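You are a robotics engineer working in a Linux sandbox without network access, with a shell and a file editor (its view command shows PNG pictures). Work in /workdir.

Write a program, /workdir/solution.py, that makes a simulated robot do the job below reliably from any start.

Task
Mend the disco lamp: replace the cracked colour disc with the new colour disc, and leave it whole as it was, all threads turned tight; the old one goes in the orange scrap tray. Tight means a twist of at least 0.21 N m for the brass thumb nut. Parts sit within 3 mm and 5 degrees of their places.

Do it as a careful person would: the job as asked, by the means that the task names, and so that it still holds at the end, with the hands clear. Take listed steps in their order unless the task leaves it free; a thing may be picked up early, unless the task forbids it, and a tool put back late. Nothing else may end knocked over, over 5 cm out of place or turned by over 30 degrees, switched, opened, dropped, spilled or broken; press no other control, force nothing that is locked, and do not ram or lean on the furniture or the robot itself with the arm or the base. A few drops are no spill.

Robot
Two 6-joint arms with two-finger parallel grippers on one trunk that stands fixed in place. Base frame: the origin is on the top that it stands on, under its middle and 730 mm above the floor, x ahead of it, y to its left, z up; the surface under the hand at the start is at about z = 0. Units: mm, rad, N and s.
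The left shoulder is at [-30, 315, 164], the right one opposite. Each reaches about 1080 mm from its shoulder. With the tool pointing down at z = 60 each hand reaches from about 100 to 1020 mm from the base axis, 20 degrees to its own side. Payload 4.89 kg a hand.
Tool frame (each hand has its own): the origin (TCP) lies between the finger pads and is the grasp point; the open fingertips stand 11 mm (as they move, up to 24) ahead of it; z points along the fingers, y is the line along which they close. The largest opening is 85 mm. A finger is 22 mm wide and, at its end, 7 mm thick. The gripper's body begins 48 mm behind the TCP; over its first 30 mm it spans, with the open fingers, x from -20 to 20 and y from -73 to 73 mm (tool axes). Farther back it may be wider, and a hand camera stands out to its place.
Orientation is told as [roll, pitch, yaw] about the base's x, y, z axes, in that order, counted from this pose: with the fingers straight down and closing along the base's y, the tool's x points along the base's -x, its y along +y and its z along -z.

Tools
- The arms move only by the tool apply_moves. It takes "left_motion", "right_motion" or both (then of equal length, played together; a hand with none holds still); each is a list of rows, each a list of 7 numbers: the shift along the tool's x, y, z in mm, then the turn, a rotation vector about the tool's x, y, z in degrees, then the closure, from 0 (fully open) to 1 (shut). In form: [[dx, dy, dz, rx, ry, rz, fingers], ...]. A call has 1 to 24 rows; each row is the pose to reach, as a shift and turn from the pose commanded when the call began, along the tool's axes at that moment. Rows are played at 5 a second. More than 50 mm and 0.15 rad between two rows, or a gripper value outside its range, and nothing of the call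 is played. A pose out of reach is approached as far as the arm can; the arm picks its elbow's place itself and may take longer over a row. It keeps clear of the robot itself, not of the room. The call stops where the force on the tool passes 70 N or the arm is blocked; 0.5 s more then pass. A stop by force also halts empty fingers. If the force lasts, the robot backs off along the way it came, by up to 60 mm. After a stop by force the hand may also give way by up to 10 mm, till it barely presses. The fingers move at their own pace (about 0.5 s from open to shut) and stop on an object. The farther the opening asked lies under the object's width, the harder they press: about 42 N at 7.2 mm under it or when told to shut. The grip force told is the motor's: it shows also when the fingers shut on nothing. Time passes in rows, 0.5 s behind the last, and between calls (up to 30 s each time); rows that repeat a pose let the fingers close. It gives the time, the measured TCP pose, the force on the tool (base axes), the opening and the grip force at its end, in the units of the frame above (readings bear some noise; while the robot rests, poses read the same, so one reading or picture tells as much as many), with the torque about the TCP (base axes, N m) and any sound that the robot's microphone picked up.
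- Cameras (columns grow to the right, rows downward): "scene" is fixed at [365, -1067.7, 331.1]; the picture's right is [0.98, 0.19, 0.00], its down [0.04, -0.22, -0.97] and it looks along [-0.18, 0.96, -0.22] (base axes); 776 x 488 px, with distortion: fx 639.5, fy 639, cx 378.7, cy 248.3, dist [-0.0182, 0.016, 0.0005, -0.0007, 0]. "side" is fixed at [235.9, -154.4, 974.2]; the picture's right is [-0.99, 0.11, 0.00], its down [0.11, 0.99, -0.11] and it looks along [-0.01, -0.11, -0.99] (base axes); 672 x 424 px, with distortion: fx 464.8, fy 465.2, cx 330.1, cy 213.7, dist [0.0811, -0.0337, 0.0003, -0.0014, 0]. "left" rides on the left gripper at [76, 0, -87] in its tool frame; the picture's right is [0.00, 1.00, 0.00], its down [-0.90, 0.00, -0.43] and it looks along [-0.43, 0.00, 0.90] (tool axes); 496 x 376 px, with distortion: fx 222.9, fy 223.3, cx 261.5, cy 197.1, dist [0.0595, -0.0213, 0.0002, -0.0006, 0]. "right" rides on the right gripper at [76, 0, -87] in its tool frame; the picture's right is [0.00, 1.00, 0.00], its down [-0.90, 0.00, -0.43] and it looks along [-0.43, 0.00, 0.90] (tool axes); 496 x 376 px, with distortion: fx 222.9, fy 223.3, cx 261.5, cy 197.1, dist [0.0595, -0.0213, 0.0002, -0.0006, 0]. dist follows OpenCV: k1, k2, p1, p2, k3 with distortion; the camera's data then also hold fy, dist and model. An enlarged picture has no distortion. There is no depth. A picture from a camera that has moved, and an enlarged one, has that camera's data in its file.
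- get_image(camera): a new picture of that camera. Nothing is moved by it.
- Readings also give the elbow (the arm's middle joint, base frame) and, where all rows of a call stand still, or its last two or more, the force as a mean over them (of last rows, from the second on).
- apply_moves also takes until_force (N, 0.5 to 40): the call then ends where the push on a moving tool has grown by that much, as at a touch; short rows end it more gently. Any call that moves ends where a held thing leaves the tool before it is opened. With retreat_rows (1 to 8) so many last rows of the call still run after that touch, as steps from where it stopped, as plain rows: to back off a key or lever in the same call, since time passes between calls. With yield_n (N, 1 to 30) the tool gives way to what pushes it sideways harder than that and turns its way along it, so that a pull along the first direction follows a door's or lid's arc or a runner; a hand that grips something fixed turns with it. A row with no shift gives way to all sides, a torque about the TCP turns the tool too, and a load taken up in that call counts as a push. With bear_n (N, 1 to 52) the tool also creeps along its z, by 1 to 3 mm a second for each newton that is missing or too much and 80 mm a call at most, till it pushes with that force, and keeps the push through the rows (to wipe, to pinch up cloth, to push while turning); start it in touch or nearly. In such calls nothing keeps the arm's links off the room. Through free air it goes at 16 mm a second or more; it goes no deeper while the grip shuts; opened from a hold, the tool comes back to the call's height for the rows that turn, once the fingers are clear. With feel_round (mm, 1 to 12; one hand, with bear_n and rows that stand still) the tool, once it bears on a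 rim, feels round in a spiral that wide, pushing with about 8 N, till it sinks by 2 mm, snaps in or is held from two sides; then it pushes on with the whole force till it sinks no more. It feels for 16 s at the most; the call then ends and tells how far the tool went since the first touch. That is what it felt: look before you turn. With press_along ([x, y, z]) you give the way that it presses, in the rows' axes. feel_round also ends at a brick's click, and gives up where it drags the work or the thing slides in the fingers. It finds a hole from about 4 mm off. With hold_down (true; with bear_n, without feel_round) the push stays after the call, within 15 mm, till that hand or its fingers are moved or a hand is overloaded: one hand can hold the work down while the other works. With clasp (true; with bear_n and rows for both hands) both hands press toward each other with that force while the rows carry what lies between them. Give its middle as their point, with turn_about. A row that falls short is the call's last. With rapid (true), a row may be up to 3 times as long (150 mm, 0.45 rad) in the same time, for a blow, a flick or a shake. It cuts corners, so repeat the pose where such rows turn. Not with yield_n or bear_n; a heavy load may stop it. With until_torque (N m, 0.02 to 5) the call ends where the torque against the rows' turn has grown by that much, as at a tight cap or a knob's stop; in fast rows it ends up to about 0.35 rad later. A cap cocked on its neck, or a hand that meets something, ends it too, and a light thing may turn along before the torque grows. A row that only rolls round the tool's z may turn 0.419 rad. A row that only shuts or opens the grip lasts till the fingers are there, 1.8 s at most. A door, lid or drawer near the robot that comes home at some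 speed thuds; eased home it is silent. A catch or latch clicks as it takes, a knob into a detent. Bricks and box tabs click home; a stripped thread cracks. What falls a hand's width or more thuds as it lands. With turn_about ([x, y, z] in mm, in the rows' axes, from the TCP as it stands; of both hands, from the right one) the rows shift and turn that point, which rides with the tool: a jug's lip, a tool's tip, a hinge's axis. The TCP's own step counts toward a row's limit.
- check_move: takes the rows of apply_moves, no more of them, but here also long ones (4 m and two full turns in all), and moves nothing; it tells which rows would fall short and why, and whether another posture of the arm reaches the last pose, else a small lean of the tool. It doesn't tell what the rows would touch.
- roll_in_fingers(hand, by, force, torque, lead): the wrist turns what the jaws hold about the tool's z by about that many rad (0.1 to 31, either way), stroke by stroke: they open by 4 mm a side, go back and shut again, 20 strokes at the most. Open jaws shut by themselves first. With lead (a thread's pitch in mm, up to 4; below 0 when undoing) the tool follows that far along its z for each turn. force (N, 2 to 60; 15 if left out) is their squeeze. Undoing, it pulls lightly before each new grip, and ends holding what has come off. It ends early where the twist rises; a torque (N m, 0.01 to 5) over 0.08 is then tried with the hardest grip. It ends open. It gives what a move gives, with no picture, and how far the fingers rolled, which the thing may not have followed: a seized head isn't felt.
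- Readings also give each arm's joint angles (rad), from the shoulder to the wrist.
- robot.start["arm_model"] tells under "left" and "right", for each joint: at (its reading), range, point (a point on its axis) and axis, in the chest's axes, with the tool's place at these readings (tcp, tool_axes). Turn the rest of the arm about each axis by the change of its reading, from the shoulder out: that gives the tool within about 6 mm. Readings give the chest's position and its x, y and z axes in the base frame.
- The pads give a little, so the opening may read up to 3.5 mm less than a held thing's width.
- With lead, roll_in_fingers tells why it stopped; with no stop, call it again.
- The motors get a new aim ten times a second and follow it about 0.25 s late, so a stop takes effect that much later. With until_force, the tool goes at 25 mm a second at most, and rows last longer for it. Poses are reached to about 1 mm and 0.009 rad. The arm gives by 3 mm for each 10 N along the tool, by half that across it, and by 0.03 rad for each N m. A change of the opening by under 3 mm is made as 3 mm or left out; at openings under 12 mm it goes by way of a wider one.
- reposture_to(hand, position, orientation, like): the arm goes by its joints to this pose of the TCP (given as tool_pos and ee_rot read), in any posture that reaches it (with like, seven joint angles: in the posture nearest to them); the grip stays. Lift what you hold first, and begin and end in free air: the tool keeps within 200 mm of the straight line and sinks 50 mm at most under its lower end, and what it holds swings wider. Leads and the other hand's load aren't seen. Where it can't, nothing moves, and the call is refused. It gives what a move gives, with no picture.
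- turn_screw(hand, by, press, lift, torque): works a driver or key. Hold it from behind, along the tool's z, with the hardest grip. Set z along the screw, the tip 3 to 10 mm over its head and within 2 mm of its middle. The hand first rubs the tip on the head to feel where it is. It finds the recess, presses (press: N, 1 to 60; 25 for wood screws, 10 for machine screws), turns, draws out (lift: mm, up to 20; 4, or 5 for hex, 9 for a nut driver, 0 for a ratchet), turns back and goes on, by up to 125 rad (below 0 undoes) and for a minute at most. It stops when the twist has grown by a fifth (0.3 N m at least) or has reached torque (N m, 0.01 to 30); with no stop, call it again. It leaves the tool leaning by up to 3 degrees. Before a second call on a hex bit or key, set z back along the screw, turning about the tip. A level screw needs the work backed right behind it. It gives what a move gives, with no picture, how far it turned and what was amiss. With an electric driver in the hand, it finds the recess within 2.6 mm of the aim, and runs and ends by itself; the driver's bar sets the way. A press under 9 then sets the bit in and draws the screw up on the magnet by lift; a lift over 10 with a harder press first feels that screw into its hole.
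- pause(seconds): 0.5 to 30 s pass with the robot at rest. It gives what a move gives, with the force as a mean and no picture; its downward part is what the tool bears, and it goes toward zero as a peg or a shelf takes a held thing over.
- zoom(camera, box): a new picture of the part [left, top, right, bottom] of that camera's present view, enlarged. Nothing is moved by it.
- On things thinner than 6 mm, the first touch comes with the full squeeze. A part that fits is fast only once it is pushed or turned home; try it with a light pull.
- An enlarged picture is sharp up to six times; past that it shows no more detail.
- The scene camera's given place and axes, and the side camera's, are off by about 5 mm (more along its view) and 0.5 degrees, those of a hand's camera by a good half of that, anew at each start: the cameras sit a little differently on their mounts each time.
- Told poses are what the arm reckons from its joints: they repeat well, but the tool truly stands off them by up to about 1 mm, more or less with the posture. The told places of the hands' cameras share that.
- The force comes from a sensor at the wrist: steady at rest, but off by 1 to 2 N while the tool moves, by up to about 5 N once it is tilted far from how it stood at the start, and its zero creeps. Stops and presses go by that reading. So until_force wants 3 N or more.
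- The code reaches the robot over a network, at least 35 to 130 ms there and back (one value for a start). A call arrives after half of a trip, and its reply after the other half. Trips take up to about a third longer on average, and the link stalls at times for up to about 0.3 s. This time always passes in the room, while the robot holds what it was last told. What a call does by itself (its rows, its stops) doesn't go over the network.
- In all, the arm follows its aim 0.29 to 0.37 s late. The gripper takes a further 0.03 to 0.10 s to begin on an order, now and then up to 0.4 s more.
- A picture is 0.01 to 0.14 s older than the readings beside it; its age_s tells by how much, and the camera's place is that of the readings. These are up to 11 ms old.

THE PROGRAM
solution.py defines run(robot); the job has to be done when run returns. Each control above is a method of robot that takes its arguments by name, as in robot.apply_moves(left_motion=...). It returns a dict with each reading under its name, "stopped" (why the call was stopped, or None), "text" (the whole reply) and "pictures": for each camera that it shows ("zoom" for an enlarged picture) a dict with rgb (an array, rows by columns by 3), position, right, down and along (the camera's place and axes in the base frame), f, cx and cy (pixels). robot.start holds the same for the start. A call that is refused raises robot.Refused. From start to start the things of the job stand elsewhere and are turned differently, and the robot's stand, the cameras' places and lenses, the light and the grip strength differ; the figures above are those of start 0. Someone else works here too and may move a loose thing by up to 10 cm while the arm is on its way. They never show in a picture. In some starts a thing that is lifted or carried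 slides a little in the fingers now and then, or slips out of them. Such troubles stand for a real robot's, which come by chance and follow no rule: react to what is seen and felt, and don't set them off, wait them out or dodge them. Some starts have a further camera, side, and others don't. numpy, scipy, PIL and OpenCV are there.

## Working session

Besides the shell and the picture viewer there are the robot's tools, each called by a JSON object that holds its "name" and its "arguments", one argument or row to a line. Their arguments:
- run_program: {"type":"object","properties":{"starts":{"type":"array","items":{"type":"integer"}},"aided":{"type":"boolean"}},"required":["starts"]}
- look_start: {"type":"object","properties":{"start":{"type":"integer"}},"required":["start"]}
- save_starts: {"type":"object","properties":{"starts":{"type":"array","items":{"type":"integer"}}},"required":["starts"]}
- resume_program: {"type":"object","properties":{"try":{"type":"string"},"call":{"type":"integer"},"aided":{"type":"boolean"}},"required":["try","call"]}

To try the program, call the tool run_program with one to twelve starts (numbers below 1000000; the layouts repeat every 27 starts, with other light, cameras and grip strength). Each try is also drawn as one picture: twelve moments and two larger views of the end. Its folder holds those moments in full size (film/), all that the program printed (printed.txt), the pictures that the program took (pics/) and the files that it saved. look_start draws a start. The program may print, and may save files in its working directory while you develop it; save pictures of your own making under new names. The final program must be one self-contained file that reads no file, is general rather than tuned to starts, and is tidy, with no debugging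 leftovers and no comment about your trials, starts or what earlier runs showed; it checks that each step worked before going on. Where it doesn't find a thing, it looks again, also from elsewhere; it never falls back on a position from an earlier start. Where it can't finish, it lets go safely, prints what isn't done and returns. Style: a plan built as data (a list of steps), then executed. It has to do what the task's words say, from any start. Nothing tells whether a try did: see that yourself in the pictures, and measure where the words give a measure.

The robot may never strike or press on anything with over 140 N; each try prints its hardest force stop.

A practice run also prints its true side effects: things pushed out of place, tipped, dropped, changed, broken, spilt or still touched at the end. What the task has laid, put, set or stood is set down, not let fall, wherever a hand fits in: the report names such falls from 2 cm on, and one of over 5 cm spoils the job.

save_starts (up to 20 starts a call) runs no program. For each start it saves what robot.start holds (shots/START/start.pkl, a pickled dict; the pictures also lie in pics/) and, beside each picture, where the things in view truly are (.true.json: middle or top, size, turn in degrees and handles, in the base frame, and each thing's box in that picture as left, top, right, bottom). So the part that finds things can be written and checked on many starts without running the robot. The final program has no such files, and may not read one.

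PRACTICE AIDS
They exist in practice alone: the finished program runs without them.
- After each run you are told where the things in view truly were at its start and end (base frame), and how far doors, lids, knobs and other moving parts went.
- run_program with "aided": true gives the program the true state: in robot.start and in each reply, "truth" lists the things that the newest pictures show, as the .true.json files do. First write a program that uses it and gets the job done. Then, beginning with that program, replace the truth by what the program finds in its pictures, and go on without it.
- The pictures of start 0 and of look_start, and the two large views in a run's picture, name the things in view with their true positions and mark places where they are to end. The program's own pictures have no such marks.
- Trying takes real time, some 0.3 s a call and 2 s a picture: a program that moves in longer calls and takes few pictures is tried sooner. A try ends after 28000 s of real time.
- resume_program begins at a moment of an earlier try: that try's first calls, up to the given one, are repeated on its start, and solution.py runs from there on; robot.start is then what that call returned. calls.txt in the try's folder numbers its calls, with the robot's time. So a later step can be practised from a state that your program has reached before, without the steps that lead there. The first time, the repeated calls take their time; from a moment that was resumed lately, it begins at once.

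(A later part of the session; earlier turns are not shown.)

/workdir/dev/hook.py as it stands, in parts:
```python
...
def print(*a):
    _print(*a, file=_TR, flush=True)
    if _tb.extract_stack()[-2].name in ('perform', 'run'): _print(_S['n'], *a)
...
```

```bash
cd /workdir; sed -n 1,125p runs/018_start27/trace.txt | cut -c1-200
```

```text
== find_lamp call 0 fix None lamp None
     0 block purple [ 260. -265.   65.] -50.0 c0.73
1 4s find_lamp [419.3 449.5 430.7] [-0. -0.  0.] F [-0.7  0.4  0.3] T 0.02 w 85.2
2 5s find_lamp [ 350.6 -437.8  380.1] [0. 0. 0.] F [ 0.3  0.6 -0.5] T -0.02 w 85.2
3 8s find_lamp/travel [ 279.5 -265.5  330.4] [0. 0. 0.] F [-0.2 -0.1  1. ] T 0.01 w 85.2
     4 block purple [ 258. -265.   65.] -45.0 c0.54
5 11s find_lamp/travel [ 271.7 -250.6  329.7] [-0.  0. 45.] F [-0.1 -0.6  0.2] T 0.0 w 85.2
     6 block purple [ 260. -269.   65.] -45.0 c0.53
== calibrate call 6 fix [0. 0. 0. 0. 0. 0.] lamp (array([ 260., -269.]), -45.0)
7 14s calibrate/travel [ 260.5 -268.6  250. ] [-0.  0. 45.] F [0.3 0.7 0.2] T 0.01 w 85.2
     8 rings3.33x2 [ 306.84 -313.23   85.84] d [-1.24  3.85 -0.16] ax [-0.2  1.9] q0.91 
     9 rings3.33x2 [ 210.57 -217.41   84.89] d [-1.34  3.5  -1.11] ax [ 0.4 -0.4] q1.00 
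10 18s calibrate/travel [ 260.5 -268.8  179.8] [ -0.   0. 125.] F [0.3 0.4 0.3] T 0.01 w 85.2
     11 rings3.33x2 [ 311.88 -312.77   85.44] d [ 3.8   4.31 -0.56] ax [-0.7  0.3] q1.00 
     12 rings3.33x2 [ 215.48 -216.86   84.71] d [ 3.57  4.06 -1.29] ax [-0.4 -0. ] q0.95 
13 24s calibrate/travel [ 260.4 -269.1  180.3] [  0.   0. -35.] F [-0.4  0.4  0.5] T -0.01 w 85.2
     14 rings3.33x2 [ 306.   -307.49   85.6 ] d [-2.08  9.59 -0.4 ] ax [ 0.8 -0.1] q0.87 
     15 rings3.33x2 [ 209.76 -211.8    85.42] d [-2.15  9.12 -0.58] ax [0.6 0.1] q1.00 
16 28s calibrate/survey/travel [ 310.7 -212.2  340.1] [ 0.  0. 45.] F [-0.3 -0.1  0.4] T 0.01 w 85.2
     17 block lamp [ 261.33 -263.83   54.  ] -44.8 c0.64
     17 block orange [ 408.33 -414.83   22.  ] 50.0 c0.69
     17 block wood [ 297.33 -228.83    9.  ] -44.8 c0.80
== unscrew right nut call 17 fix [-0.84  1.44  3.69 -0.31  0.3   0.15] lamp (array([ 261.33, -261.83]), -44.85)
18 32s survey/travel [ 310.7 -212.2  340.1] [ 0.  0. 45.] F [-0.4 -0.3  0.1] T 0.01 w 85.2
     19 block lamp [ 263.33 -263.83   54.  ] -44.8 c0.63
     19 block orange [ 408.33 -414.83   22.  ] 50.0 c0.69
21 37s find/approach/travel [ 309.1 -310.4  157.4] [  0.   0. 105.] F [-0.2  0.   0.3] T 0.0 w 37.6
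     22 rings3.33x1 [ 309.78 -309.9    83.  ] d [ 0.23 -0.12  0.  ] ax [0. 0.] q0.91 [true brass thumb nut [310.0, -310.0] z[65.0, 83.0] tilt 0]
24 38s unscrew/reach_for [ 310.1 -309.6  157.2] [ -0.   0. 105.] F [-0.2  0.   0.3] T 0.01 w 37.6
25 41s unscrew/reach_for [ 310.3 -309.8  157. ] [  -0.   -0. -172.] F [0.2 0.4 0.3] T 0.01 w 37.6
26 44s unscrew/reach_for [ 310.3 -309.7   96.6] [  -0.   -0. -171.] F [ 0.1 -0.1  0.1] T 0.01 w 37.6
27 46s unscrew/close_on [ 310.3 -309.7   96.7] [   0.   -0. -171.] F [ 0.7 -0.4  0.7] T 0.07 w 27.6
28 48s unscrew [ 310.3 -309.6   96.7] [   0.   -0. -156.] F [0.4 0.8 0.3] T -0.03 w 27.6
29 52s unscrew [ 309.9 -309.8   97.7] [  0.   0. 161.] F [0.3 0.6 1.1] T -0.04 w 27.6
30 56s unscrew [ 309.7 -310.1   98.1] [   0.    0. -171.] F [-0.6 -0.3 -0.1] T 0.0 w 34.8
31 60s unscrew [ 309.8 -309.7   99.1] [  0.   0. 160.] F [-0.4  0.2  0.8] T -0.05 w 27.6
32 64s unscrew [ 310.1 -309.6   98.6] [   0.    0. -172.] F [-0.2  1.   0. ] T 0.01 w 34.8
33 68s unscrew [ 310.1 -310.    99.6] [  0.   0. 161.] F [0.3 0.6 1. ] T -0.03 w 25.9
34 72s unscrew [ 310.  -310.3   99.2] [   0.    0. -172.] F [0.  0.3 0.6] T -0.02 w 35.2
35 76s unscrew [ 310.  -310.   100.5] [  0.   0. 160.] F [-0.3  0.5 -0.1] T -0.04 w 28.1
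36 81s unscrew [ 310.2 -310.   100.8] [   0.    0. -172.] F [ 0.2  0.6 -0.1] T 0.0 w 35.2
37 85s unscrew [ 310.4 -310.3  101.8] [  0.   0. 161.] F [ 1.6 -2.1  0.5] T -0.03 w 27.1
38 89s unscrew [ 309.8 -309.4  101.4] [   0.    0. -172.] F [0.1 0.1 0.2] T 0.01 w 35.5
39 93s unscrew [ 310.  -309.8  102.6] [  0.   0. 161.] F [-0.4  0.   0.4] T -0.03 w 25.9
40 97s unscrew [ 309.8 -309.5  102.3] [   0.    0. -172.] F [0.4 0.2 0.8] T 0.0 w 35.2
41 101s unscrew [ 309.9 -309.6  102.9] [  0.   0. 160.] F [ 0.1 -0.2 -0.1] T 0.0 w 28.1
42 106s unscrew [ 310.  -309.9  102.6] [  -0.    0. -172.] F [-0.3  0.3  0.3] T -0.01 w 35.2
43 110s unscrew [ 310.1 -309.6  102.6] [  0.  -0. 160.] F [ 0.4 -0.1  0. ] T -0.01 w 27.1
44 111s unscrew/close_on [ 310.  -309.6  102.6] [  0.  -0. 160.] F [ 0.2 -0.3 -0.2] T -0.01 w 27.1
45 112s unscrew [ 309.7 -309.8  107.5] [  0.  -0. 160.] F [-0.5  0.2 -0.3] T -0.01 w 27.1
46 116s unscrew/lift [ 309.5 -309.6  168. ] [  0.  -0. 160.] F [ 0.8  0.6 -1.4] T -0.02 w 27.1
47 118s unscrew [ 309.3 -309.6  167.8] [-0.  0. -5.] F [-0.1 -0.3 -0.5] T 0.0 w 27.1
== set_aside right nut call 47 fix [-0.84  1.44  3.69 -0.31  0.3   0.15] lamp (array([ 261.33, -261.83]), -44.85)
49 121s put_down/bring/travel [ 335.  -310.   167.6] [-0.  0.  2.] F [ 0.1  0.2 -0.1] T 0.01 w 18.4
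set_aside right nut: the held thing left the tool
50 122s let_go [ 335.  -310.   167.6] [-0.  0.  2.] F [0.3 0.2 0. ] T 0.01 w 28.3
51 123s let_go [ 334.9 -309.9  227.9] [-0. -0.  2.] F [-0.5  0.4 -0.7] T 0.0 w 28.3
52 124s let_go [ 334.9 -309.9  227.9] [-0.  0. -5.] F [ 0.1  0.7 -0.2] T -0.01 w 28.3
53 127s survey/travel [ 310.3 -212.   340.3] [ 0.  0. 45.] F [0.3 0.  0.3] T -0.01 w 28.3
     54 block lamp [ 261.33 -263.83   54.  ] -44.8 c0.64
     54 block orange [ 408.33 -414.83   22.  ] 50.0 c0.69
55 130s search/survey/travel [ 310.3 -212.   340.3] [ 0.  0. 45.] F [0.5 0.2 0.2] T 0.0 w 37.2
     56 block lamp [ 263.33 -263.83   54.  ] -44.8 c0.65
     56 block orange [ 408.33 -414.83   22.  ] 50.0 c0.69
     57 candidates right nut [[311.0, -312.0, 83.0], [487.0, -150.0, 18.0], [466.0, -412.0, 31.0], [371.0, -36.0, 18.0]] true [([214.0, -214.0, 74.0], 0), ([310.0, -310.0, 80.0], 0)]
59 136s search/approach/travel [ 309.6 -309.9  163. ] [ -0.  -0. 105.] F [ 0.   0.3 -0.1] T 0.0 w 37.2
     60 rings3.33x1 [ 309.78 -310.     89.  ] d [ 0.24 -0.22  0.  ] ax [0. 0.] q1.00 [true brass thumb nut [310.0, -310.0] z[71.0, 89.0] tilt 0]
62 138s find/approach/travel [ 309.6 -309.7  162.8] [ -0.  -0. 105.] F [ 0.  -0.1  0.1] T 0.0 w 37.2
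     63 rings3.33x1 [ 309.58 -309.84   89.  ] d [-0.21  0.15  0.  ] ax [0. 0.] q1.00 [true brass thumb nut [310.0, -310.0] z[71.0, 89.0] tilt 0]
65 139s set_aside/take/reach_for [ 309.7 -309.6  162.7] [  0.  -0. 105.] F [ 0.  -0.1  0.1] T 0.01 w 37.2
66 142s set_aside/take/reach_for [ 310.3 -309.7  103.5] [  0.  -0. 105.] F [0.  0.9 0. ] T 0.02 w 37.2
68 144s find/approach/travel [ 310.3 -309.7  162.6] [  0.  -0. 105.] F [0.1 0.4 0.2] T -0.01 w 37.2
     69 rings3.33x1 [ 309.79 -310.18   89.  ] d [ 0.22 -0.34  0.  ] ax [0. 0.] q1.00 [true brass thumb nut [310.0, -310.0] z[71.0, 89.0] tilt 0]
71 145s take/unscrew/reach_for [ 310.4 -309.5  163.6] [  0.   0. 105.] F [-0.4  0.5 -0.3] T -0.01 w 37.2
72 148s take/unscrew/reach_for [ 310.5 -309.8  163.4] [  -0.   -0. -171.] F [ 0.5  1.  -0.9] T 0.0 w 37.2
73 151s take/unscrew/reach_for [ 309.8 -310.2  103.4] [  -0.   -0. -171.] F [-0.3 -0.3  0.4] T 0.01 w 37.2
74 152s take/unscrew/close_on [ 309.8 -309.9  103.6] [   0.    0. -171.] F [0.3 0.1 0.2] T 0.0 w 27.1
75 155s set_aside/take/unscrew [ 309.8 -309.9  103.5] [   0.    0. -156.] F [0.2 0.6 0.5] T -0.25 w 28.1
76 159s set_aside/take/unscrew [ 309.6 -310.6  103.2] [  0.   0. 160.] F [0.2 0.8 0.1] T -0.17 w 28.1
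77 163s set_aside/take/unscrew [ 309.8 -311.   102.8] [   0.    0. -171.] F [-0.8  0.9  0.1] T -0.01 w 35.2
78 168s set_aside/take/unscrew [ 310.3 -310.5  103.2] [  0.  -0. 160.] F [0.4 1.  0.1] T -0.15 w 28.1
79 172s set_aside/take/unscrew [ 309.8 -309.9  103. ] [   0.    0. -171.] F [0.7 0.1 0.2] T 0.0 w 35.2
80 176s set_aside/take/unscrew [ 310.2 -310.1  103.6] [ -0.   0. 160.] F [1.7 2.3 1.9] T -0.16 w 28.1
81 180s set_aside/take/unscrew [ 309.6 -310.8  102.9] [   0.    0. -172.] F [-0.2  0.9  0. ] T 0.0 w 35.2
82 185s set_aside/take/unscrew [ 309.7 -310.5  102.9] [  0.   0. 160.] F [0.6 0.4 0.7] T -0.16 w 28.1
83 189s set_aside/take/unscrew [ 309.6 -310.8  103.3] [   0.    0. -171.] F [0.2 0.6 0.3] T 0.01 w 35.2
84 193s set_aside/take/unscrew [ 310.  -310.6  103.4] [  0.   0. 160.] F [0.4 0.9 0.8] T -0.18 w 28.1
85 197s set_aside/take/unscrew [ 309.9 -310.1  103.3] [   0.    0. -172.] F [0.4 0.  0. ] T 0.0 w 35.2
86 202s set_aside/take/unscrew [ 310.5 -309.1  103.6] [  0.   0. 161.] F [1.5 3.  1.7] T -0.16 w 28.1
87 206s set_aside/take/unscrew [ 310.  -310.9  103.2] [   0.    0. -172.] F [ 0.3  0.2 -0.6] T -0.01 w 35.2
88 210s set_aside/take/unscrew [ 309.9 -310.5  103.5] [  0.   0. 160.] F [ 0.1  0.4 -0.1] T -0.2 w 28.1
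89 214s set_aside/take/unscrew [ 310.  -310.8  103.2] [   0.   -0. -171.] F [0.3 0.  0.3] T -0.01 w 35.2
90 219s set_aside/take/unscrew [ 310.4 -309.9  103.2] [  0.   0. 160.] F [0.5 0.6 0.1] T -0.18 w 28.1
91 220s take/unscrew/close_on [ 310.4 -309.9  103.2] [  0.   0. 161.] F [-0.1 -0.2  0.1] T -0.02 w 28.1
92 222s set_aside/take/unscrew [ 310.4 -309.9  103.2] [  0.   0. 161.] F [-0.3  0.2 -0.1] T -0.03 w 28.1 stopped in row 4 (right hand): the force on the tool changed by as muc
93 222s set_aside/take/unscrew [ 310.4 -309.9  103.2] [  0.   0. 161.] F [-0.1  0.1  0.1] T -0.03 w 28.1
94 226s set_aside/take/unscrew [ 310.5 -310.3  102.9] [  -0.   -0. -171.] F [-0.2  0.6  0. ] T -0.01 w 35.2
95 231s set_aside/take/unscrew [ 310.1 -310.1  103.1] [  0.   0. 160.] F [-0.6  0.8  0.3] T -0.04 w 28.1
96 233s take/unscrew/close_on [ 310.1 -310.1  103.1] [  0.   0. 160.] F [-0.5  0.8  0.4] T -0.02 w 28.1
97 234s set_aside/take/unscrew [ 310.1 -310.1  103.1] [  0.   0. 160.] F [-0.4  0.8  0.2] T -0.02 w 28.1 stopped in row 4 (right hand): the force on the tool changed by as muc
98 235s set_aside/take/unscrew [ 310.1 -310.1  103.1] [  0.   0. 160.] F [-0.5  0.8  0. ] T -0.02 w 28.1
99 239s set_aside/take/unscrew [ 310.2 -310.4  102.9] [   0.    0. -171.] F [-0.1  0.9  0.3] T 0.0 w 35.2
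100 243s set_aside/take/unscrew [ 310.7 -310.   103.3] [  0.   0. 160.] F [1.7 2.3 2.4] T -0.22 w 28.1
101 244s take/unscrew/close_on [ 310.7 -310.   103.4] [ -0.   0. 160.] F [3.7 2.1 0.7] T -0.21 w 28.1
102 246s set_aside/take/unscrew [ 310.4 -310.2  103.4] [  0.   0. 160.] F [0.5 0.6 0.4] T -0.01 w 28.1 stopped in row 4 (right hand): the force on the tool changed by as muc
103 247s set_aside/take/unscrew [ 310.5 -310.2  103.4] [  0.   0. 160.] F [0.3 0.4 0.4] T -0.01 w 28.1
104 251s set_aside/take/unscrew [ 310.3 -310.8  103.2] [   0.    0. -172.] F [-0.3  0.7 -0.3] T -0.02 w 35.2
105 255s set_aside/take/unscrew [ 310.2 -310.4  103.3] [  0.  -0. 160.] F [0.3 0.3 0.3] T -0.02 w 25.9
106 256s take/unscrew/close_on [ 310.2 -310.3  103.3] [  0.  -0. 160.] F [0.2 0.2 0.2] T -0.02 w 25.9
107 258s set_aside/take/unscrew [ 310.2 -310.2  107.8] [  0.  -0. 160.] F [ 0.2  0.3 -0.6] T -0.02 w 25.9
108 261s take/unscrew/lift [ 309.6 -310.4  167.6] [  0.  -0. 160.] F [-0.5  0.  -0.8] T -0.02 w 25.9
109 263s set_aside/take/unscrew [ 310.2 -310.1  168.4] [-0. -0. -5.] F [ 0.2  0.2 -0.2] T -0.01 w 25.9
110 267s put_down/bring/travel [ 487.1 -310.9   76.1] [ 0.  0. 45.] F [0.1 0.6 0. ] T 0.0 w 25.9
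     111 rings3.33x1 [ 486.33 -311.47   62.3 ] d [-0.89 -0.92  0.01] ax [0.3 0. ] q0.74 [true brass thumb nut [487.0, -311.0] z[44.0, 62.0] tilt 0]
     111 rings3.33x36 [ 486.97 -310.82   61.03] d [-0.25 -0.27 -1.26] ax [0.4 0.2] q0.91 
112 268s set_aside/put_down/bring [ 487.2 -311.1   76.9] [ 0. -0. 45.] F [ 0.1  0.4 -0.9] T 0.0 w 25.9
113 272s set_aside/put_down/lower [ 487.2 -311.    41.4] [ 0. -0. 45.] F [0.7 0.4 1.7] T 0.01 w 25.9 stopped in row 15 (right hand): the force on the tool changed by as mu
114 273s set_aside/put_down/release [ 487.2 -311.    41.3] [ 0. -0. 45.] F [0.2 0.5 1. ] T 0.0 w 30.0
115 274s set_aside/put_down/release [ 487.1 -311.    41.2] [ 0. -0. 45.] F [0.  0.4 1.1] T 0.0 w 37.2
116 276s set_aside/put_down/release [ 487.3 -310.9  101.2] [ 0. -0. 45.] F [ 0.   0.8 -0.2] T -0.01 w 37.2
     117 rings3.33x1 [ 487.19 -311.2    27.  ] d [ 0.13 -0.85  0.  ] ax [0. 0.] q0.93 [true brass thumb nut [487.0, -311.0] z[9.0, 27.0] tilt 0]
== unscrew left nut call 117 fix [-0.84  1.44  3.69 -0.31  0.3   0.15] lamp (array([ 261.33, -261.83]), -44.85)
118 279s survey/travel [ 310.5 -211.9  339.4] [ 0. -0. 45.] F [ 0.  -0.1  0.6] T -0.01 w 37.2
     119 block lamp [ 261.33 -265.83   54.  ] -41.8 c0.68
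     119 block orange [ 408.33 -414.83   22.  ] 50.0 c0.69
```

```bash
cd /workdir && sed -n 125,150p runs/018_start27/trace.txt | cut -c1-200; echo; grep -n "" runs/018_start38/trace.txt | sed -n '58,110p;170,200p;236,300p' | cut -c1-170
```

```text
     119 block orange [ 408.33 -414.83   22.  ] 50.0 c0.69
121 284s find/approach/travel [ 212.7 -213.7  157. ] [  0.   0. 105.] F [ 0.2  0.5 -0.1] T 0.01 w 37.2
     122 rings3.33x1 [ 211.3  -217.72   83.  ] d [-1.82 -3.85  0.  ] ax [0. 0.] q0.99 [true brass thumb nut [211.0, -218.0] z[65.0, 83.0] tilt 0]
unscrew left nut: there is no room to take the left nut
123 285s let_go [ 212.7 -213.6  156.7] [ -0.   0. 105.] F [0.2 1.1 0.3] T 0.0 w 47.2
124 286s let_go [ 212.3 -213.5  216.7] [ -0.   0. 105.] F [-1.1  0.4 -0.2] T -0.01 w 47.2
125 288s let_go [ 213.1 -213.5  216.6] [-0.  0. 22.] F [-0.6  0.5 -0.3] T -0.02 w 47.2
126 290s survey/travel [ 310.5 -212.2  339.3] [ 0.  0. 45.] F [-0.1  0.6  0.2] T 0.01 w 47.2
     127 block lamp [ 261.33 -265.83   54.  ] -41.8 c0.67
     127 block orange [ 408.33 -414.83   22.  ] 50.0 c0.69
128 293s search/survey/travel [ 310.6 -212.2  340.5] [-0.  0. 45.] F [-0.2  0.3  0.1] T -0.01 w 37.2
     129 block lamp [ 261.33 -265.83   54.  ] -41.8 c0.66
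     129 block orange [ 408.33 -414.83   22.  ] 50.0 c0.69
     130 candidates left nut [[210.0, -218.0, 83.0], [489.0, -154.0, 18.0], [115.0, -168.0, 27.0], [209.0, -218.0, 83.0]] true [([211.0, -218.0, 74.0], 0), ([487.0, -311.0, 18.0], 0)]
132 298s search/approach/travel [ 213.  -213.8  162.4] [  0.   0. 105.] F [0.3 1.  0.8] T 0.01 w 37.2
     133 rings3.33x1 [ 212.56 -220.38   89.  ] d [-0.56 -6.51  0.  ] ax [0. 0.] q0.33 [true brass thumb nut [211.0, -218.0] z[65.0, 83.0] tilt 0]
     133 rings3.33x95 [ 211.48 -217.72   82.71] d [-1.64 -3.85 -6.29] ax [ 0.2 -0.5] q0.99 
134 303s search/survey/travel [ 310.5 -212.5  340.1] [-0.  0. 45.] F [0.1 0.8 0.7] T -0.01 w 37.2
     135 block lamp [ 261.33 -265.83   54.  ] -41.8 c0.67
     135 block orange [ 408.33 -414.83   22.  ] 50.0 c0.69
     136 candidates left nut [[211.0, -218.0, 83.0], [29.0, -4.0, 18.0], [115.0, -168.0, 27.0], [319.0, -32.0, 18.0]] true [([211.0, -218.0, 74.0], 0), ([487.0, -311.0, 18.0], 0)]
138 308s search/approach/travel [ 213.  -214.   162.4] [ -0.   0. 105.] F [0.2 0.  0.9] T 0.0 w 37.2
     139 rings3.33x1 [ 212.37 -220.19   89.  ] d [-0.75 -6.32  0.  ] ax [0. 0.] q0.36 [true brass thumb nut [211.0, -218.0] z[65.0, 83.0] tilt 0]
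     139 rings3.33x95 [ 211.32 -217.56   82.8 ] d [-1.8  -3.69 -6.2 ] ax [ 0.3 -0.4] q0.98 
140 313s search/survey/travel [ 310.6 -212.   339.9] [-0. -0. 45.] F [-0.1  0.7  1. ] T -0.01 w 37.2
     141 block lamp [ 261.33 -265.83   54.  ] -41.8 c0.69

58:     52 block orange [ 405.21 -414.28   22.  ] 50.0 c0.69
59:53 127s search/survey/travel [ 310.8 -211.4  339.4] [-0.  0. 45.] F [-0.1  0.2  0.2] T 0.01 w 37.2
60:     54 block lamp [ 263.21 -263.28   54.  ] -45.1 c0.64
61:     54 block orange [ 405.21 -414.28   22.  ] 50.0 c0.69
62:     55 candidates right nut [[306.0, -307.0, 83.0], [487.0, -152.0, 18.0], [339.0, -415.0, 31.0], [307.0, -310.0, 83.0]] true [([214.0, -213.0, 74.0], 0), ([308.0, -3
63:57 132s search/approach/travel [ 308.2 -309.4  163.1] [  0.   0. 105.] F [0.2 0.6 0.2] T 0.01 w 37.2
64:     58 rings3.33x1 [ 304.96 -306.62   89.  ] d [-4.27  2.81  0.  ] ax [0. 0.] q0.37 [true brass thumb nut [308.0, -308.0] z[66.0, 96.0] tilt 19]
65:     58 rings3.33x95 [ 304.59 -306.24   89.16] d [-4.64  3.19  0.16] ax [-15.7  11.1] q0.96 
66:60 139s search/approach/travel [ 286.9 -292.6  160.6] [ -7.  -8. -15.] F [-0.5  0.3  0.1] T 0.01 w 37.2
67:     61 rings3.33x1 [ 304.39 -306.22   89.09] d [-0.2   0.02 -0.06] ax [-15.7  11.1] q1.00 [true brass thumb nut [308.0, -308.0] z[66.0, 96.0] tilt 19]
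68:64 142s find/turn_up/travel [ 302.7 -304.   156.1] [ -0. -18. -45.] F [-0.3  0.5  0.8] T 0.01 w 43.2
69:65 145s reach_for/find/turn_up [ 303.  -304.1   96. ] [ -0. -18. -45.] F [-1.   0.9  1. ] T 0.01 w 43.2
70:66 146s reach_for/find/turn_up [ 303.5 -304.3   96.1] [ -0. -18. -45.] F [-0.1  2.1  0.9] T 0.06 w 25.9
71:67 148s reach_for/find/turn_up [ 303.1 -304.3  157. ] [ -0. -18. -45.] F [-0.7  0.5 -0.3] T 0.0 w 25.9
72:68 149s reach_for/find/turn_up [ 302.9 -304.5  199.9] [ -0. -18. -45.] F [-0.7  0.2 -0.5] T 0.01 w 25.9
73:69 152s find/turn_up/travel [ 486.9 -310.9   59.5] [  0.   1. -45.] F [-0.4  0.3 -0.3] T 0.01 w 25.9
74:70 154s reach_for/find/turn_up [ 486.7 -311.2   34.7] [  0.   1. -45.] F [-0.3  0.1  0.9] T 0.01 w 25.9 stopped in row 11 (right hand): the force on the tool changed b
75:71 156s reach_for/find/turn_up [ 486.7 -311.2   34.6] [  0.   1. -45.] F [0.  0.2 0. ] T 0.01 w 31.9
76:72 156s reach_for/find/turn_up [ 486.7 -311.2   34.6] [  0.   1. -45.] F [-0.1 -0.2  0.1] T 0.0 w 43.2
77:73 158s reach_for/find/turn_up [ 486.8 -311.   124.5] [  0.   1. -45.] F [ 0.   0.2 -0.3] T -0.03 w 43.2
78:75 162s find/approach/travel [ 486.7 -310.5  100.7] [ 0.  0. 45.] F [-0.3  0.5  0.3] T 0.01 w 37.2
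79:     76 rings3.33x1 [ 486.45 -311.29   27.  ] d [-0.17 -0.74  0.  ] ax [0. 0.] q0.93 [true brass thumb nut [487.0, -311.0] z[9.0, 27.0] tilt 0]
80:78 164s unscrew/reach_for [ 486.2 -311.7  100.9] [ 0.  0. 45.] F [-0.1  0.5  0.2] T 0.02 w 37.2
81:79 166s unscrew/reach_for [ 486.3 -311.7  100.6] [  -0.   -0. -170.] F [-0.1  0.2  0.6] T 0.01 w 37.2
82:80 169s unscrew/reach_for [ 486.3 -311.5   41.3] [  -0.   -0. -169.] F [0.1 0.1 0.6] T 0.0 w 37.2
83:81 170s unscrew/close_on [ 486.2 -311.5   41.3] [  -0.   -0. -169.] F [-0.6  0.2  0.6] T 0.0 w 27.1
84:82 173s unscrew [ 486.  -311.9   41.3] [   0.   -0. -154.] F [0.1 0.2 0.5] T 0.01 w 27.1
85:83 176s unscrew [ 486.7 -311.6   41.7] [  0.  -0. 163.] F [-0.3  0.2  0.2] T 0.0 w 27.1
86:84 180s unscrew [ 486.3 -311.8   41.4] [  -0.    0. -170.] F [-0.4  0.4  0.1] T 0.01 w 35.5
87:85 185s unscrew [ 486.3 -311.7   42.8] [  0.   0. 163.] F [-0.1  0.2 -0.1] T -0.01 w 25.9
88:86 188s unscrew [ 486.1 -311.7   43.3] [  -0.    0. -170.] F [-0.1  0.2  0. ] T 0.01 w 35.5
89:87 193s unscrew [ 486.2 -311.4   43.3] [  0.   0. 163.] F [0.2 0.4 0.2] T -0.02 w 27.6
90:88 197s unscrew [ 486.2 -311.4   43.4] [  -0.   -0. -169.] F [0.2 0.3 0. ] T 0.0 w 34.8
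91:89 201s unscrew [ 485.8 -311.1   44.4] [  0.   0. 163.] F [-0.2  0.3  0.4] T -0.02 w 27.1
92:90 205s unscrew [ 485.9 -311.5   44.7] [   0.    0. -170.] F [-0.4  0.3  0.3] T 0.01 w 35.5
93:91 209s unscrew [ 486.6 -311.    44.9] [  0.  -0. 162.] F [-0.1  0.3 -0.1] T 0.01 w 25.9
94:92 213s unscrew [ 486.5 -311.4   45.4] [  -0.    0. -170.] F [0.  0.2 0.6] T 0.01 w 35.5
95:93 217s unscrew [ 486.4 -311.5   45.9] [  0.   0. 163.] F [ 0.   0.4 -0.1] T -0.02 w 27.6
96:94 221s unscrew [ 486.2 -311.5   47. ] [  -0.   -0. -169.] F [-0.1  0.4  0.1] T -0.01 w 34.8
97:95 225s unscrew [ 486.  -311.6   47.7] [  0.   0. 163.] F [-0.1  0.3  0. ] T -0.01 w 27.1
98:96 230s unscrew [ 485.9 -311.6   47.3] [   0.   -0. -170.] F [-0.4  0.2  0.2] T -0.01 w 35.3
99:97 234s unscrew [ 486.  -311.4   47.9] [ -0.   0. 163.] F [ 0.  -0.1  0.5] T -0.02 w 25.9
100:98 235s unscrew/close_on [ 486.1 -311.4   47.7] [  0.  -0. 163.] F [-0.2 -0.1  0.5] T -0.01 w 25.9
101:99 236s unscrew [ 486.4 -311.4   52.7] [  0.  -0. 163.] F [-0.4  0.3 -0.7] T -0.02 w 25.9
102:100 240s unscrew/lift [ 486.1 -311.3  113.1] [  0.  -0. 163.] F [-0.2  0.  -0.6] T -0.01 w 25.9
103:101 242s unscrew [ 486.3 -311.2  112.9] [ 0.  0. -3.] F [-0.2  0.1 -0.4] T -0.01 w 25.9
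104:== set_aside right nut call 101 fix [ 1.05  0.71 -2.75 -0.01  0.07  0.02] lamp (array([ 261.21, -261.28]), -45.07)
105:102 245s put_down/bring/travel [ 485.8 -310.4   82.7] [ 0.  0. 45.] F [-0.3 -0.2 -0.2] T -0.01 w 25.9
106:     103 rings3.33x1 [ 484.07 -310.75   62.  ] d [-1.76 -0.21  0.  ] ax [0.1 0.1] q0.89 [true brass thumb nut [485.0, -311.0] z[44.0, 63.0] tilt 1]
107:104 246s set_aside/put_down/bring [ 488.4 -310.9   82.6] [ 0. -0. 45.] F [-0.5  0.1 -0.4] T -0.01 w 25.9
108:105 249s set_aside/put_down/lower [ 488.3 -310.4   47. ] [ 0.  0. 45.] F [-0.1  0.1  0.9] T 0.02 w 25.9 stopped in row 14 (right hand): the force on the tool changed 
109:106 250s set_aside/put_down/release [ 488.3 -310.4   47. ] [ 0.  0. 45.] F [-0.4  0.2  0.5] T 0.02 w 30.0
110:107 251s set_aside/put_down/release [ 488.3 -310.4   46.9] [ 0.  0. 45.] F [0.1 0.3 0.6] T 0.02 w 37.2
170:168 402s unscrew [ 212.7 -214.5  102.4] [   0.    0. -172.] F [-0.1  0.2  1.1] T -0.07 w 27.6
171:169 406s unscrew [ 213.  -214.7  102.8] [  -0.   -0. -144.] F [-0.5 -0.4  0.2] T 0.0 w 34.8
172:170 411s unscrew [ 212.3 -214.8  102.5] [  -0.    0. -172.] F [-0.2  0.1  0.6] T -0.02 w 27.6
173:171 415s unscrew [ 212.6 -215.   103. ] [   0.   -0. -144.] F [ 0.1 -0.1  0.4] T 0.0 w 34.8
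174:172 420s unscrew [ 212.7 -214.6  102.4] [   0.    0. -172.] F [-0.4 -0.4  0.4] T -0.03 w 27.6
175:173 423s unscrew [ 213.1 -214.8  103.2] [   0.    0. -144.] F [-0.5 -0.3  0.9] T 0.0 w 34.8
176:174 427s unscrew [ 212.5 -215.   102.6] [   0.   -0. -172.] F [-0.5 -3.7  1.1] T -0.08 w 27.6
177:175 429s unscrew/close_on [ 212.5 -215.   102.7] [   0.    0. -172.] F [-0.3 -0.6  0.7] T 0.02 w 27.6
178:176 430s unscrew [ 212.5 -215.   102.7] [   0.    0. -172.] F [-0.2 -0.2  0.3] T 0.02 w 27.6 stopped in row 3 (right hand): the force on the tool changed by as muc
179:177 431s unscrew [ 212.5 -215.   102.7] [   0.    0. -172.] F [-0.1 -0.6  0.7] T 0.03 w 27.6
180:178 435s unscrew [ 212.5 -214.5  102.7] [  -0.   -0. -145.] F [-0.2 -0.2  0.7] T 0.03 w 35.5
181:179 440s unscrew [ 212.7 -214.9  102.7] [   0.    0. -172.] F [-0.5 -0.8  0.7] T 0.0 w 27.6
182:180 441s unscrew/close_on [ 212.7 -214.8  102.8] [   0.    0. -172.] F [-0.2 -0.4  0.7] T 0.02 w 27.6
183:181 442s unscrew [ 212.7 -214.9  102.8] [   0.    0. -172.] F [-0.4 -0.3  0.7] T 0.01 w 27.6 stopped in row 3 (right hand): the force on the tool changed by as muc
184:182 443s unscrew [ 212.7 -214.9  102.8] [   0.    0. -172.] F [ 0.  -0.4  0.6] T 0.02 w 27.6
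185:183 447s unscrew [ 212.6 -214.5  102.8] [   0.   -0. -144.] F [-0.1  0.   0.2] T 0.01 w 35.5
186:184 452s unscrew [ 212.4 -215.   102.5] [   0.   -0. -172.] F [ 0.1 -0.4  0.7] T 0.04 w 27.6
187:185 454s unscrew/close_on [ 212.5 -215.   102.5] [   0.   -0. -172.] F [ 0.2 -0.3  0.9] T 0.04 w 27.6
188:186 455s unscrew [ 212.5 -215.   102.5] [   0.   -0. -172.] F [-0.2 -0.3  0.4] T 0.02 w 27.6 stopped in row 3 (right hand): the force on the tool changed by as muc
189:187 456s unscrew [ 212.5 -215.   102.5] [   0.   -0. -172.] F [-0.2 -0.5  0.7] T 0.03 w 27.6
190:188 460s unscrew [ 212.7 -214.9  103. ] [   0.   -0. -144.] F [-0.1 -0.1  0.4] T 0.02 w 35.5
191:189 464s unscrew [ 212.5 -215.1  102.9] [   0.   -0. -172.] F [-0.2 -4.4  0.6] T -0.04 w 27.6
192:190 465s unscrew/close_on [ 212.5 -215.1  103. ] [   0.   -0. -172.] F [ 0.6 -5.4  0.5] T 0.03 w 27.6
193:191 466s unscrew [ 212.5 -215.1  103. ] [   0.   -0. -172.] F [-0.6 -1.2  0.6] T 0.03 w 27.6 stopped in row 2 (right hand): the force on the tool changed by as muc
194:192 467s unscrew [ 212.5 -215.1  103. ] [   0.   -0. -172.] F [-0.3 -0.8  0.7] T 0.04 w 27.6
195:193 471s unscrew [ 212.6 -214.3  102.8] [   0.   -0. -144.] F [-0.4  0.1  1.1] T 0.01 w 35.5
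196:194 475s unscrew [ 212.7 -214.9  102.6] [   0.    0. -172.] F [-1.2 -3.2  0.7] T -0.06 w 27.6
197:195 476s unscrew/close_on [ 212.7 -214.9  102.6] [   0.    0. -172.] F [-0.6 -3.8  1.1] T 0.03 w 27.6
198:196 477s unscrew [ 212.7 -214.9  102.6] [   0.    0. -172.] F [-0.8  0.1  0.5] T -0.01 w 27.6 stopped in row 3 (right hand): the force on the tool changed by as muc
199:197 478s unscrew [ 212.7 -214.9  102.6] [   0.    0. -172.] F [-0.6  0.5  0.6] T 0.0 w 27.6
200:198 482s unscrew [ 212.6 -214.1  102.7] [  -0.   -0. -144.] F [-0.5 -0.3  0.6] T 0.0 w 35.5
236:234 561s unscrew [ 209.9 -212.4  104.3] [   9.   -5. -134.] F [-0.7 -0.2  0.8] T 0.04 w 35.3
237:235 565s unscrew [ 210.  -210.5  105.3] [   9.   -0. -161.] F [0.2 6.1 3. ] T 0.04 w 25.9
238:236 569s unscrew [ 210.4 -212.8  103.9] [   9.   -6. -134.] F [-0.7 -0.5  0.8] T 0.03 w 35.3
239:237 573s unscrew [ 210.2 -210.8  105. ] [  10.   -0. -161.] F [0.3 4.5 0.8] T 0.04 w 27.6
240:238 578s unscrew [ 210.3 -212.6  104.2] [   9.   -5. -134.] F [-0.6 -0.4  0.7] T 0.05 w 34.8
241:239 582s unscrew [ 209.8 -210.7  105.2] [  10.   -0. -160.] F [0.1 6.9 0.5] T 0.04 w 25.9
242:240 586s unscrew [ 210.  -212.7  104.5] [   8.   -5. -134.] F [-0.8 -1.   0.8] T 0.05 w 35.3
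243:241 591s unscrew [ 210.2 -211.6  104.9] [  10.   -1. -161.] F [-1.2  3.   1. ] T 0.02 w 26.4
244:242 595s unscrew [ 210.4 -212.6  104.5] [   9.   -5. -134.] F [-0.6 -0.4  1.1] T 0.02 w 35.5
245:243 599s unscrew [ 210.  -210.9  105.1] [   9.   -1. -161.] F [-1.   6.8  0.4] T 0.02 w 25.9
246:244 603s unscrew [ 210.4 -212.8  104.7] [   9.   -5. -134.] F [-0.8 -0.5  1.1] T 0.02 w 35.5
247:245 607s unscrew [ 209.8 -211.7  104.6] [  10.   -0. -161.] F [-1.2  2.6  0.9] T 0.02 w 27.6
248:246 612s unscrew [ 209.9 -212.5  104. ] [   9.   -5. -134.] F [-0.6 -0.6  0.8] T 0.03 w 34.8
249:247 616s unscrew [ 210.1 -211.5  105.1] [  10.   -0. -161.] F [1.8 3.4 0.8] T 0.05 w 25.9
250:248 617s unscrew/close_on [ 210.3 -211.4  105.1] [  10.   -1. -161.] F [-0.2  3.   0.8] T 0.04 w 25.9
251:249 618s unscrew [ 210.3 -211.5  105.4] [  10.   -1. -161.] F [-0.4 -1.1  1.4] T 0.04 w 25.9 stopped in row 4 (right hand): the force on the tool changed by as muc
252:250 619s unscrew [ 210.3 -211.5  105.3] [  10.   -1. -161.] F [-2.   2.   3.2] T 0.04 w 25.9
253:251 623s unscrew [ 210.2 -212.2  103.5] [   8.   -5. -134.] F [-1.  -0.6  1. ] T 0.04 w 35.3
254:252 628s unscrew [ 209.8 -211.2  104.4] [  10.   -1. -161.] F [-2.4  4.5  3.2] T 0.02 w 25.9
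255:253 628s unscrew/close_on [ 209.5 -211.2  104.4] [  10.   -1. -161.] F [-1.8  3.4  1.1] T 0.03 w 25.9
256:254 630s unscrew [ 209.2 -211.3  108.2] [  10.   -1. -161.] F [-1.8  3.3 -1.4] T 0.01 w 25.9
257:255 633s unscrew/lift [ 209.6 -212.7  168.9] [  10.   -0. -161.] F [-0.9 -0.2 -0.3] T 0.02 w 25.9
258:256 635s unscrew [ 209.4 -212.3  168.3] [-10.   3.  33.] F [-0.3 -0.1  0. ] T 0.01 w 25.9
259:== set_aside left nut call 256 fix [ 1.05  0.71 -2.75 -0.01  0.07  0.02] lamp (array([ 261.21, -261.28]), -45.07)
260:257 638s put_down/bring/travel [258.2 -58.7  75.7] [10. -1. 45.] F [0.  0.2 0.5] T 0.01 w 25.9
261:     258 rings3.33x1 [257.09 -55.84  61.5 ] d [1.6  0.2  0.01] ax [-0.2  0. ] q0.38 [true brass thumb nut [256.0, -55.0] z[41.0, 64.0] tilt 11]
262:     258 rings3.33x36 [257.36 -55.2   60.39] d [ 1.87  0.84 -1.1 ] ax [10.4 -4.2] q0.88 
263:259 640s set_aside/put_down/bring [253.2 -57.7  77.7] [-1. -5. 45.] F [-0.5  0.2  0.1] T 0.0 w 25.9
264:260 644s set_aside/put_down/lower [253.8 -58.1  41.8] [-1. -5. 45.] F [-0.9  0.3  1.9] T 0.02 w 25.9 stopped in row 14 (right hand): the force on the tool changed by 
265:261 645s set_aside/put_down/release [253.8 -58.1  41.8] [-1. -5. 45.] F [-0.8  0.4  0.9] T 0.02 w 30.0
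266:262 646s set_aside/put_down/release [253.8 -58.1  41.8] [-1. -5. 45.] F [-0.8  0.3  0.9] T 0.01 w 37.2
267:263 647s set_aside/put_down/release [253.2 -58.9 101.8] [-1. -5. 45.] F [-1.1  0.6  0.7] T -0.01 w 37.2
268:     264 rings3.33x1 [255.18 -56.11  27.  ] d [ 0.18 -0.41  0.  ] ax [0. 0.] q1.00 [true brass thumb nut [256.0, -56.0] z[9.0, 27.0] tilt 0]
269:== set_aside guard call 264 fix [ 1.05  0.71 -2.75 -0.01  0.07  0.02] lamp (array([ 261.21, -261.28]), -45.07)
270:265 650s survey/travel [ 310.1 -212.   339.7] [ 0. -0. 45.] F [-0.8  0.2  1. ] T 0.0 w 37.2
271:     266 block lamp [ 261.21 -263.28   54.  ] -42.1 c0.71
272:     266 block orange [ 408.21 -414.28   22.  ] 40.0 c0.69
273:268 654s find/approach/travel [ 261.4 -261.9  207.7] [ 0.  0. 45.] F [-0.8 -0.3  1. ] T 0.04 w 31.9
274:     269 block purple [ 260.21 -264.28   65.  ] -43.1 c0.70
275:271 655s set_aside/take/reach_for [ 261.4 -261.8  207.8] [ 0. -0. 45.] F [-0.7  0.1  1. ] T 0.03 w 31.9
276:272 658s set_aside/take/reach_for [ 261.8 -261.8  147.1] [ 0. -0. 45.] F [-0.6  0.   0.9] T 0.01 w 31.9
277:273 659s set_aside/take/close_on [ 261.8 -261.6  147.3] [ 0. -0. 45.] F [-0.5  0.9  1.8] T 0.28 w 13.9
278:274 662s set_aside/take/lift [ 261.3 -261.2  207.1] [ 0. -0. 45.] F [-0.5  0.  -0.2] T 0.0 w 13.9
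279:275 665s put_down/bring/travel [ 329.  -163.7  130.3] [-0.  0. 45.] F [-0.5 -0.5  0.1] T 0.04 w 13.9
280:     276 rings4x1 [ 278.93 -116.85   47.87] d [-1.37 -1.29  0.  ] ax [-0.   0.2] q0.94 [true brass thumb nut [256.0, -56.0] z[9.0, 27.0] tilt 0]
281:     277 rings4x1 [ 375.19 -212.59   48.14] d [-1.34 -0.92  0.  ] ax [-0.   0.2] q0.82 [true purple dome guard [328.0, -165.0] z[44.0, 122.0] tilt 0]
282:278 666s set_aside/put_down/bring [ 330.8 -162.5  130.6] [-0.  0. 45.] F [-0.2 -0.2  0. ] T 0.0 w 13.9
283:279 670s set_aside/put_down/lower [ 330.7 -162.3   95.2] [-0.  0. 45.] F [-0.6 -0.2  1.5] T -0.02 w 13.9 stopped in row 14 (right hand): the force on the tool changed
284:280 671s set_aside/put_down/release [ 330.7 -162.3   95.2] [-0.  0. 45.] F [-0.7 -0.1  0.8] T 0.01 w 17.5
285:281 672s set_aside/put_down/release [ 330.7 -162.3   95.1] [-0.  0. 45.] F [-0.6  0.1  0.9] T 0.01 w 31.7
286:282 673s set_aside/put_down/release [ 330.4 -162.6  155.3] [-0.  0. 45.] F [-0.7 -0.1  0.4] T 0.01 w 31.7
287:     283 block purple [ 328.41 -164.27   13.  ] -45.1 c0.74
288:== set_aside dome call 283 fix [ 1.05  0.71 -2.75 -0.01  0.07  0.02] lamp (array([ 261.21, -261.28]), -45.07)
289:284 676s survey/travel [ 310.9 -212.2  340.4] [-0.  0. 45.] F [-0.6  0.2  0.8] T 0.01 w 31.7
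290:     285 block lamp [ 261.21 -263.28   54.  ] -42.1 c0.62
291:     285 block orange [ 408.21 -414.28   22.  ] 50.0 c0.68
292:287 680s find/approach/travel [ 261.2 -261.4  146. ] [ 0.  0. 45.] F [-0.7 -0.2  1.2] T 0.0 w 82.8
293:     288 rings36x1 [ 260.06 -262.98   61.2 ] d [-1.15 -1.69  0.  ] ax [0. 0.] q0.89 [true cracked colour disc [261.0, -263.0] z[62.0, 80.0] tilt 0]
294:290 681s set_aside/take/reach_for [ 260.3 -262.4  146.2] [ 0. -0. 45.] F [-0.6  0.1  0.9] T 0.02 w 82.8
295:291 684s set_aside/take/reach_for [ 260.2 -262.5   86.5] [ 0.  0. 45.] F [-0.9  0.1  1.1] T 0.01 w 82.8
296:292 686s set_aside/take/close_on [ 260.4 -262.4   86.8] [-0.  0. 45.] F [-0.6 -0.1  4.1] T 0.02 w 55.7
297:293 689s set_aside/take/lift [ 260.1 -262.3  146.2] [ 0.  0. 45.] F [-0.8 -0.2  0.2] T -0.01 w 55.7
298:294 692s put_down/bring/travel [ 434.5 -265.3   76.9] [ 0.  0. 45.] F [-0.2 -0.2  0.6] T 0.01 w 55.7
299:     295 rings36x1 [ 433.35 -265.72   51.3 ] d [-0.78  0.13  0.  ] ax [ 0.1 -0.1] q0.51 [true prism dome [434.0, -266.0] z[44.0, 106.0] tilt 0]
300:     295 rings36x36 [ 433.94 -264.98   49.67] d [-0.19  0.86 -1.63] ax [-0.7 -0.7] q0.77 
```

```bash
cd /workdir && sed -n 70,80p runs/018_start27/calls.txt | cut -c1-150; cat > solution.py <<'EOF'
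import numpy as np
def run(robot):
    g = 1 - 18/85
    def mv(tag, dz=0, rz=0, n=1, f=g, **k):
        r = robot.apply_moves(right_motion=[[0,0,dz*(i+1)/n,0,0,rz*(i+1)/n,f] for i in range(n)], **k)
        print(tag, r['right_tool_pos'], round(np.degrees(r['right_ee_rot'][2])), 'F', r['right_contact_force'], 'T', r['right_wrist_torque'], 'w', r['right_width'], (r['stopped'] or '')[:60], [l for l in r['text'].split('\n') if l.startswith('heard')])
        return r
    def tr():
        r = robot.get_image(camera='right')
        print('   ', [{k: v for k, v in t.items() if k not in ('box','size','name')} for t in r['truth'] if 'nut' in t['name'] and t['centre'][0] > 280 or 'housing' in t['name']])
    tr()
    for i in range(4): mv('pull', -0.6)
    tr()
    mv('back', 2.4)
    for i in range(4): mv('undo', 0, -4)
    tr()
    for i in range(4): mv('do', 0, 8)
    tr()
    for i in range(8): mv('undo+pull', -0.25, -8)
    tr()
EOF
```

```text
70 144.0 s check_move
71 144.9 s apply_moves
72 148.0 s apply_moves
73 151.2 s apply_moves
74 152.3 s apply_moves
75 154.8 s apply_moves
76 158.6 s apply_moves
77 162.7 s apply_moves
78 167.5 s apply_moves
79 171.6 s apply_moves
80 176.4 s apply_moves
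```

{"name": "resume_program", "arguments": {
  "try": "018_start27",
  "call": 75,
  "aided": true
}}

```text
start 27: the program ran to its end; ended at 175 s after 26 calls; force stops 0; side effects: disco nut2 is still touched; picture: runs/019_start27/film.png
truly, at the start (base frame, mm): new colour disc middle [115.0, -168.0, 18.0], turned 166.0 degrees; prism dome middle [262.0, -262.0, 85.0], turned -45.0 degrees; purple dome guard middle [262.0, -262.0, 100.0], turned -45.0 degrees; red spindle cap middle [262.0, -262.0, 89.0], turned -45.0 degrees; brass thumb nut middle [214.0, -214.0, 74.0], turned -45.0 degrees; brass thumb nut middle [310.0, -310.0, 74.0], turned -45.0 degrees; cracked colour disc middle [262.0, -262.0, 71.0], turned -45.0 degrees; disco scrap top [407.0, -414.0, 13.0], turned -45.0 degrees; disco lamp leaflet middle [461.0, -15.0, 133.0], turned -42.0 degrees; orange scrap tray middle [407.0, -414.0, 20.0], turned -45.0 degrees; disco lamp housing middle [262.0, -262.0, 50.0], turned -45.0 degrees; disco lamp board middle [297.0, -226.0, 15.0], turned -45.0 degrees
truly, at the end (base frame, mm): new colour disc middle [115.0, -168.0, 18.0], turned 166.0 degrees; prism dome middle [262.0, -262.0, 85.0], turned -45.0 degrees; purple dome guard middle [262.0, -262.0, 100.0], turned -45.0 degrees; red spindle cap middle [262.0, -262.0, 89.0], turned -45.0 degrees; brass thumb nut middle [214.0, -214.0, 74.0], turned -45.0 degrees; brass thumb nut middle [310.0, -310.0, 82.0], turned -19.0 degrees; cracked colour disc middle [262.0, -262.0, 71.0], turned -45.0 degrees; disco scrap top [407.0, -413.0, 13.0], turned -45.0 degrees; disco lamp housing middle [262.0, -262.0, 50.0], turned -45.0 degrees; disco lamp board middle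 [297.0, -226.0, 15.0], turned -45.0 degrees; orange scrap tray middle [407.0, -413.0, 20.0], turned -45.0 degrees; disco lamp leaflet middle [461.0, -15.0, 133.0], turned -42.0 degrees
 -156 F [0.3, 0.7, 0.5] T [-0.03, 0.05, -0.24] w 28.1  []
pull [309.8, -310.1, 103.5] -156 F [1.2, 0.5, -2.5] T [-0.02, 0.05, -0.21] w 28.1  []
pull [309.9, -310.1, 104.4] -155 F [0.7, -0.1, -0.6] T [0.02, 0.11, 0.01] w 28.1  []
pull [309.8, -309.9, 105.3] -155 F [0.3, 0.2, -0.4] T [-0.03, 0.05, -0.01] w 28.1  []
    [{'centre': [310.0, -310.0, 82.0], 'yaw': -66.0, 'tilt': 0, 'foot_top_z': [73.0, 91.0]}, {'centre': [262.0, -262.0, 50.0], 'yaw': -45.0, 'tilt': 0, 'foot_top_z': [9.0, 91.0]}]
back [310.0, -309.7, 103.5] -155 F [0.5, 0.3, 0.1] T [-0.04, 0.06, 0.01] w 28.1  []
undo [309.9, -309.7, 103.5] -151 F [-0.3, 0.5, -0.4] T [-0.09, -0.01, 0.0] w 28.1  []
undo [310.0, -309.8, 103.5] -147 F [-0.1, -0.1, -0.1] T [0.01, 0.0, 0.02] w 28.1  []
undo [310.0, -309.8, 103.5] -143 F [-0.4, 0.3, 0.5] T [-0.05, -0.06, 0.0] w 28.1  []
undo [310.0, -309.8, 103.5] -139 F [-0.9, 0.0, 0.3] T [0.01, -0.11, -0.02] w 28.1  []
    [{'centre': [310.0, -310.0, 80.0], 'yaw': -51.0, 'tilt': 0, 'foot_top_z': [71.0, 89.0]}, {'centre': [262.0, -262.0, 50.0], 'yaw': -45.0, 'tilt': 0, 'foot_top_z': [9.0, 91.0]}]
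do [310.0, -309.8, 103.5] -147 F [0.4, 0.0, 0.2] T [-0.03, 0.05, 0.0] w 28.1  []
do [310.1, -309.8, 103.5] -155 F [0.5, 0.8, 0.1] T [-0.11, 0.09, 0.0] w 28.1  []
do [310.1, -309.8, 103.5] -163 F [0.6, 0.4, -0.4] T [-0.07, 0.09, 0.0] w 28.1  []
do [310.1, -309.8, 103.5] -171 F [0.8, 0.6, 0.2] T [-0.09, 0.12, 0.01] w 28.1  []
    [{'centre': [310.0, -310.0, 80.0], 'yaw': -82.0, 'tilt': 0, 'foot_top_z': [71.0, 89.0]}, {'centre': [262.0, -262.0, 50.0], 'yaw': -45.0, 'tilt': 0, 'foot_top_z': [9.0, 91.0]}]
undo+pull [310.1, -309.8, 103.5] -163 F [-0.1, 0.0, 0.4] T [0.02, 0.01, 0.0] w 28.1  []
undo+pull [310.1, -309.7, 103.5] -155 F [0.0, 0.5, 0.3] T [-0.06, 0.02, 0.01] w 28.1  []
undo+pull [310.2, -309.7, 103.5] -147 F [0.3, -0.1, 0.5] T [0.03, 0.06, 0.01] w 28.1  []
undo+pull [310.1, -309.7, 104.2] -139 F [0.1, 0.6, 0.0] T [-0.07, 0.02, 0.01] w 28.1  []
undo+pull [310.2, -309.7, 104.0] -131 F [0.7, 0.2, 0.3] T [-0.03, 0.1, 0.0] w 28.1  []
undo+pull [310.2, -309.7, 103.7] -123 F [0.4, 0.5, 0.2] T [-0.07, 0.06, 0.0] w 28.1  []
undo+pull [310.1, -309.7, 104.5] -115 F [-0.3, 0.8, -0.1] T [-0.11, -0.04, -0.01] w 28.1  []
undo+pull [310.1, -309.8, 105.0] -107 F [-0.2, 0.2, 0.1] T [-0.03, -0.02, 0.0] w 28.1  []
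    [{'centre': [310.0, -310.0, 82.0], 'yaw': -19.0, 'tilt': 0, 'foot_top_z': [72.0, 91.0]}, {'centre': [262.0, -262.0, 50.0], 'yaw': -45.0, 'tilt': 0, 'foot_top_z': [9.0, 91.0]}]
```

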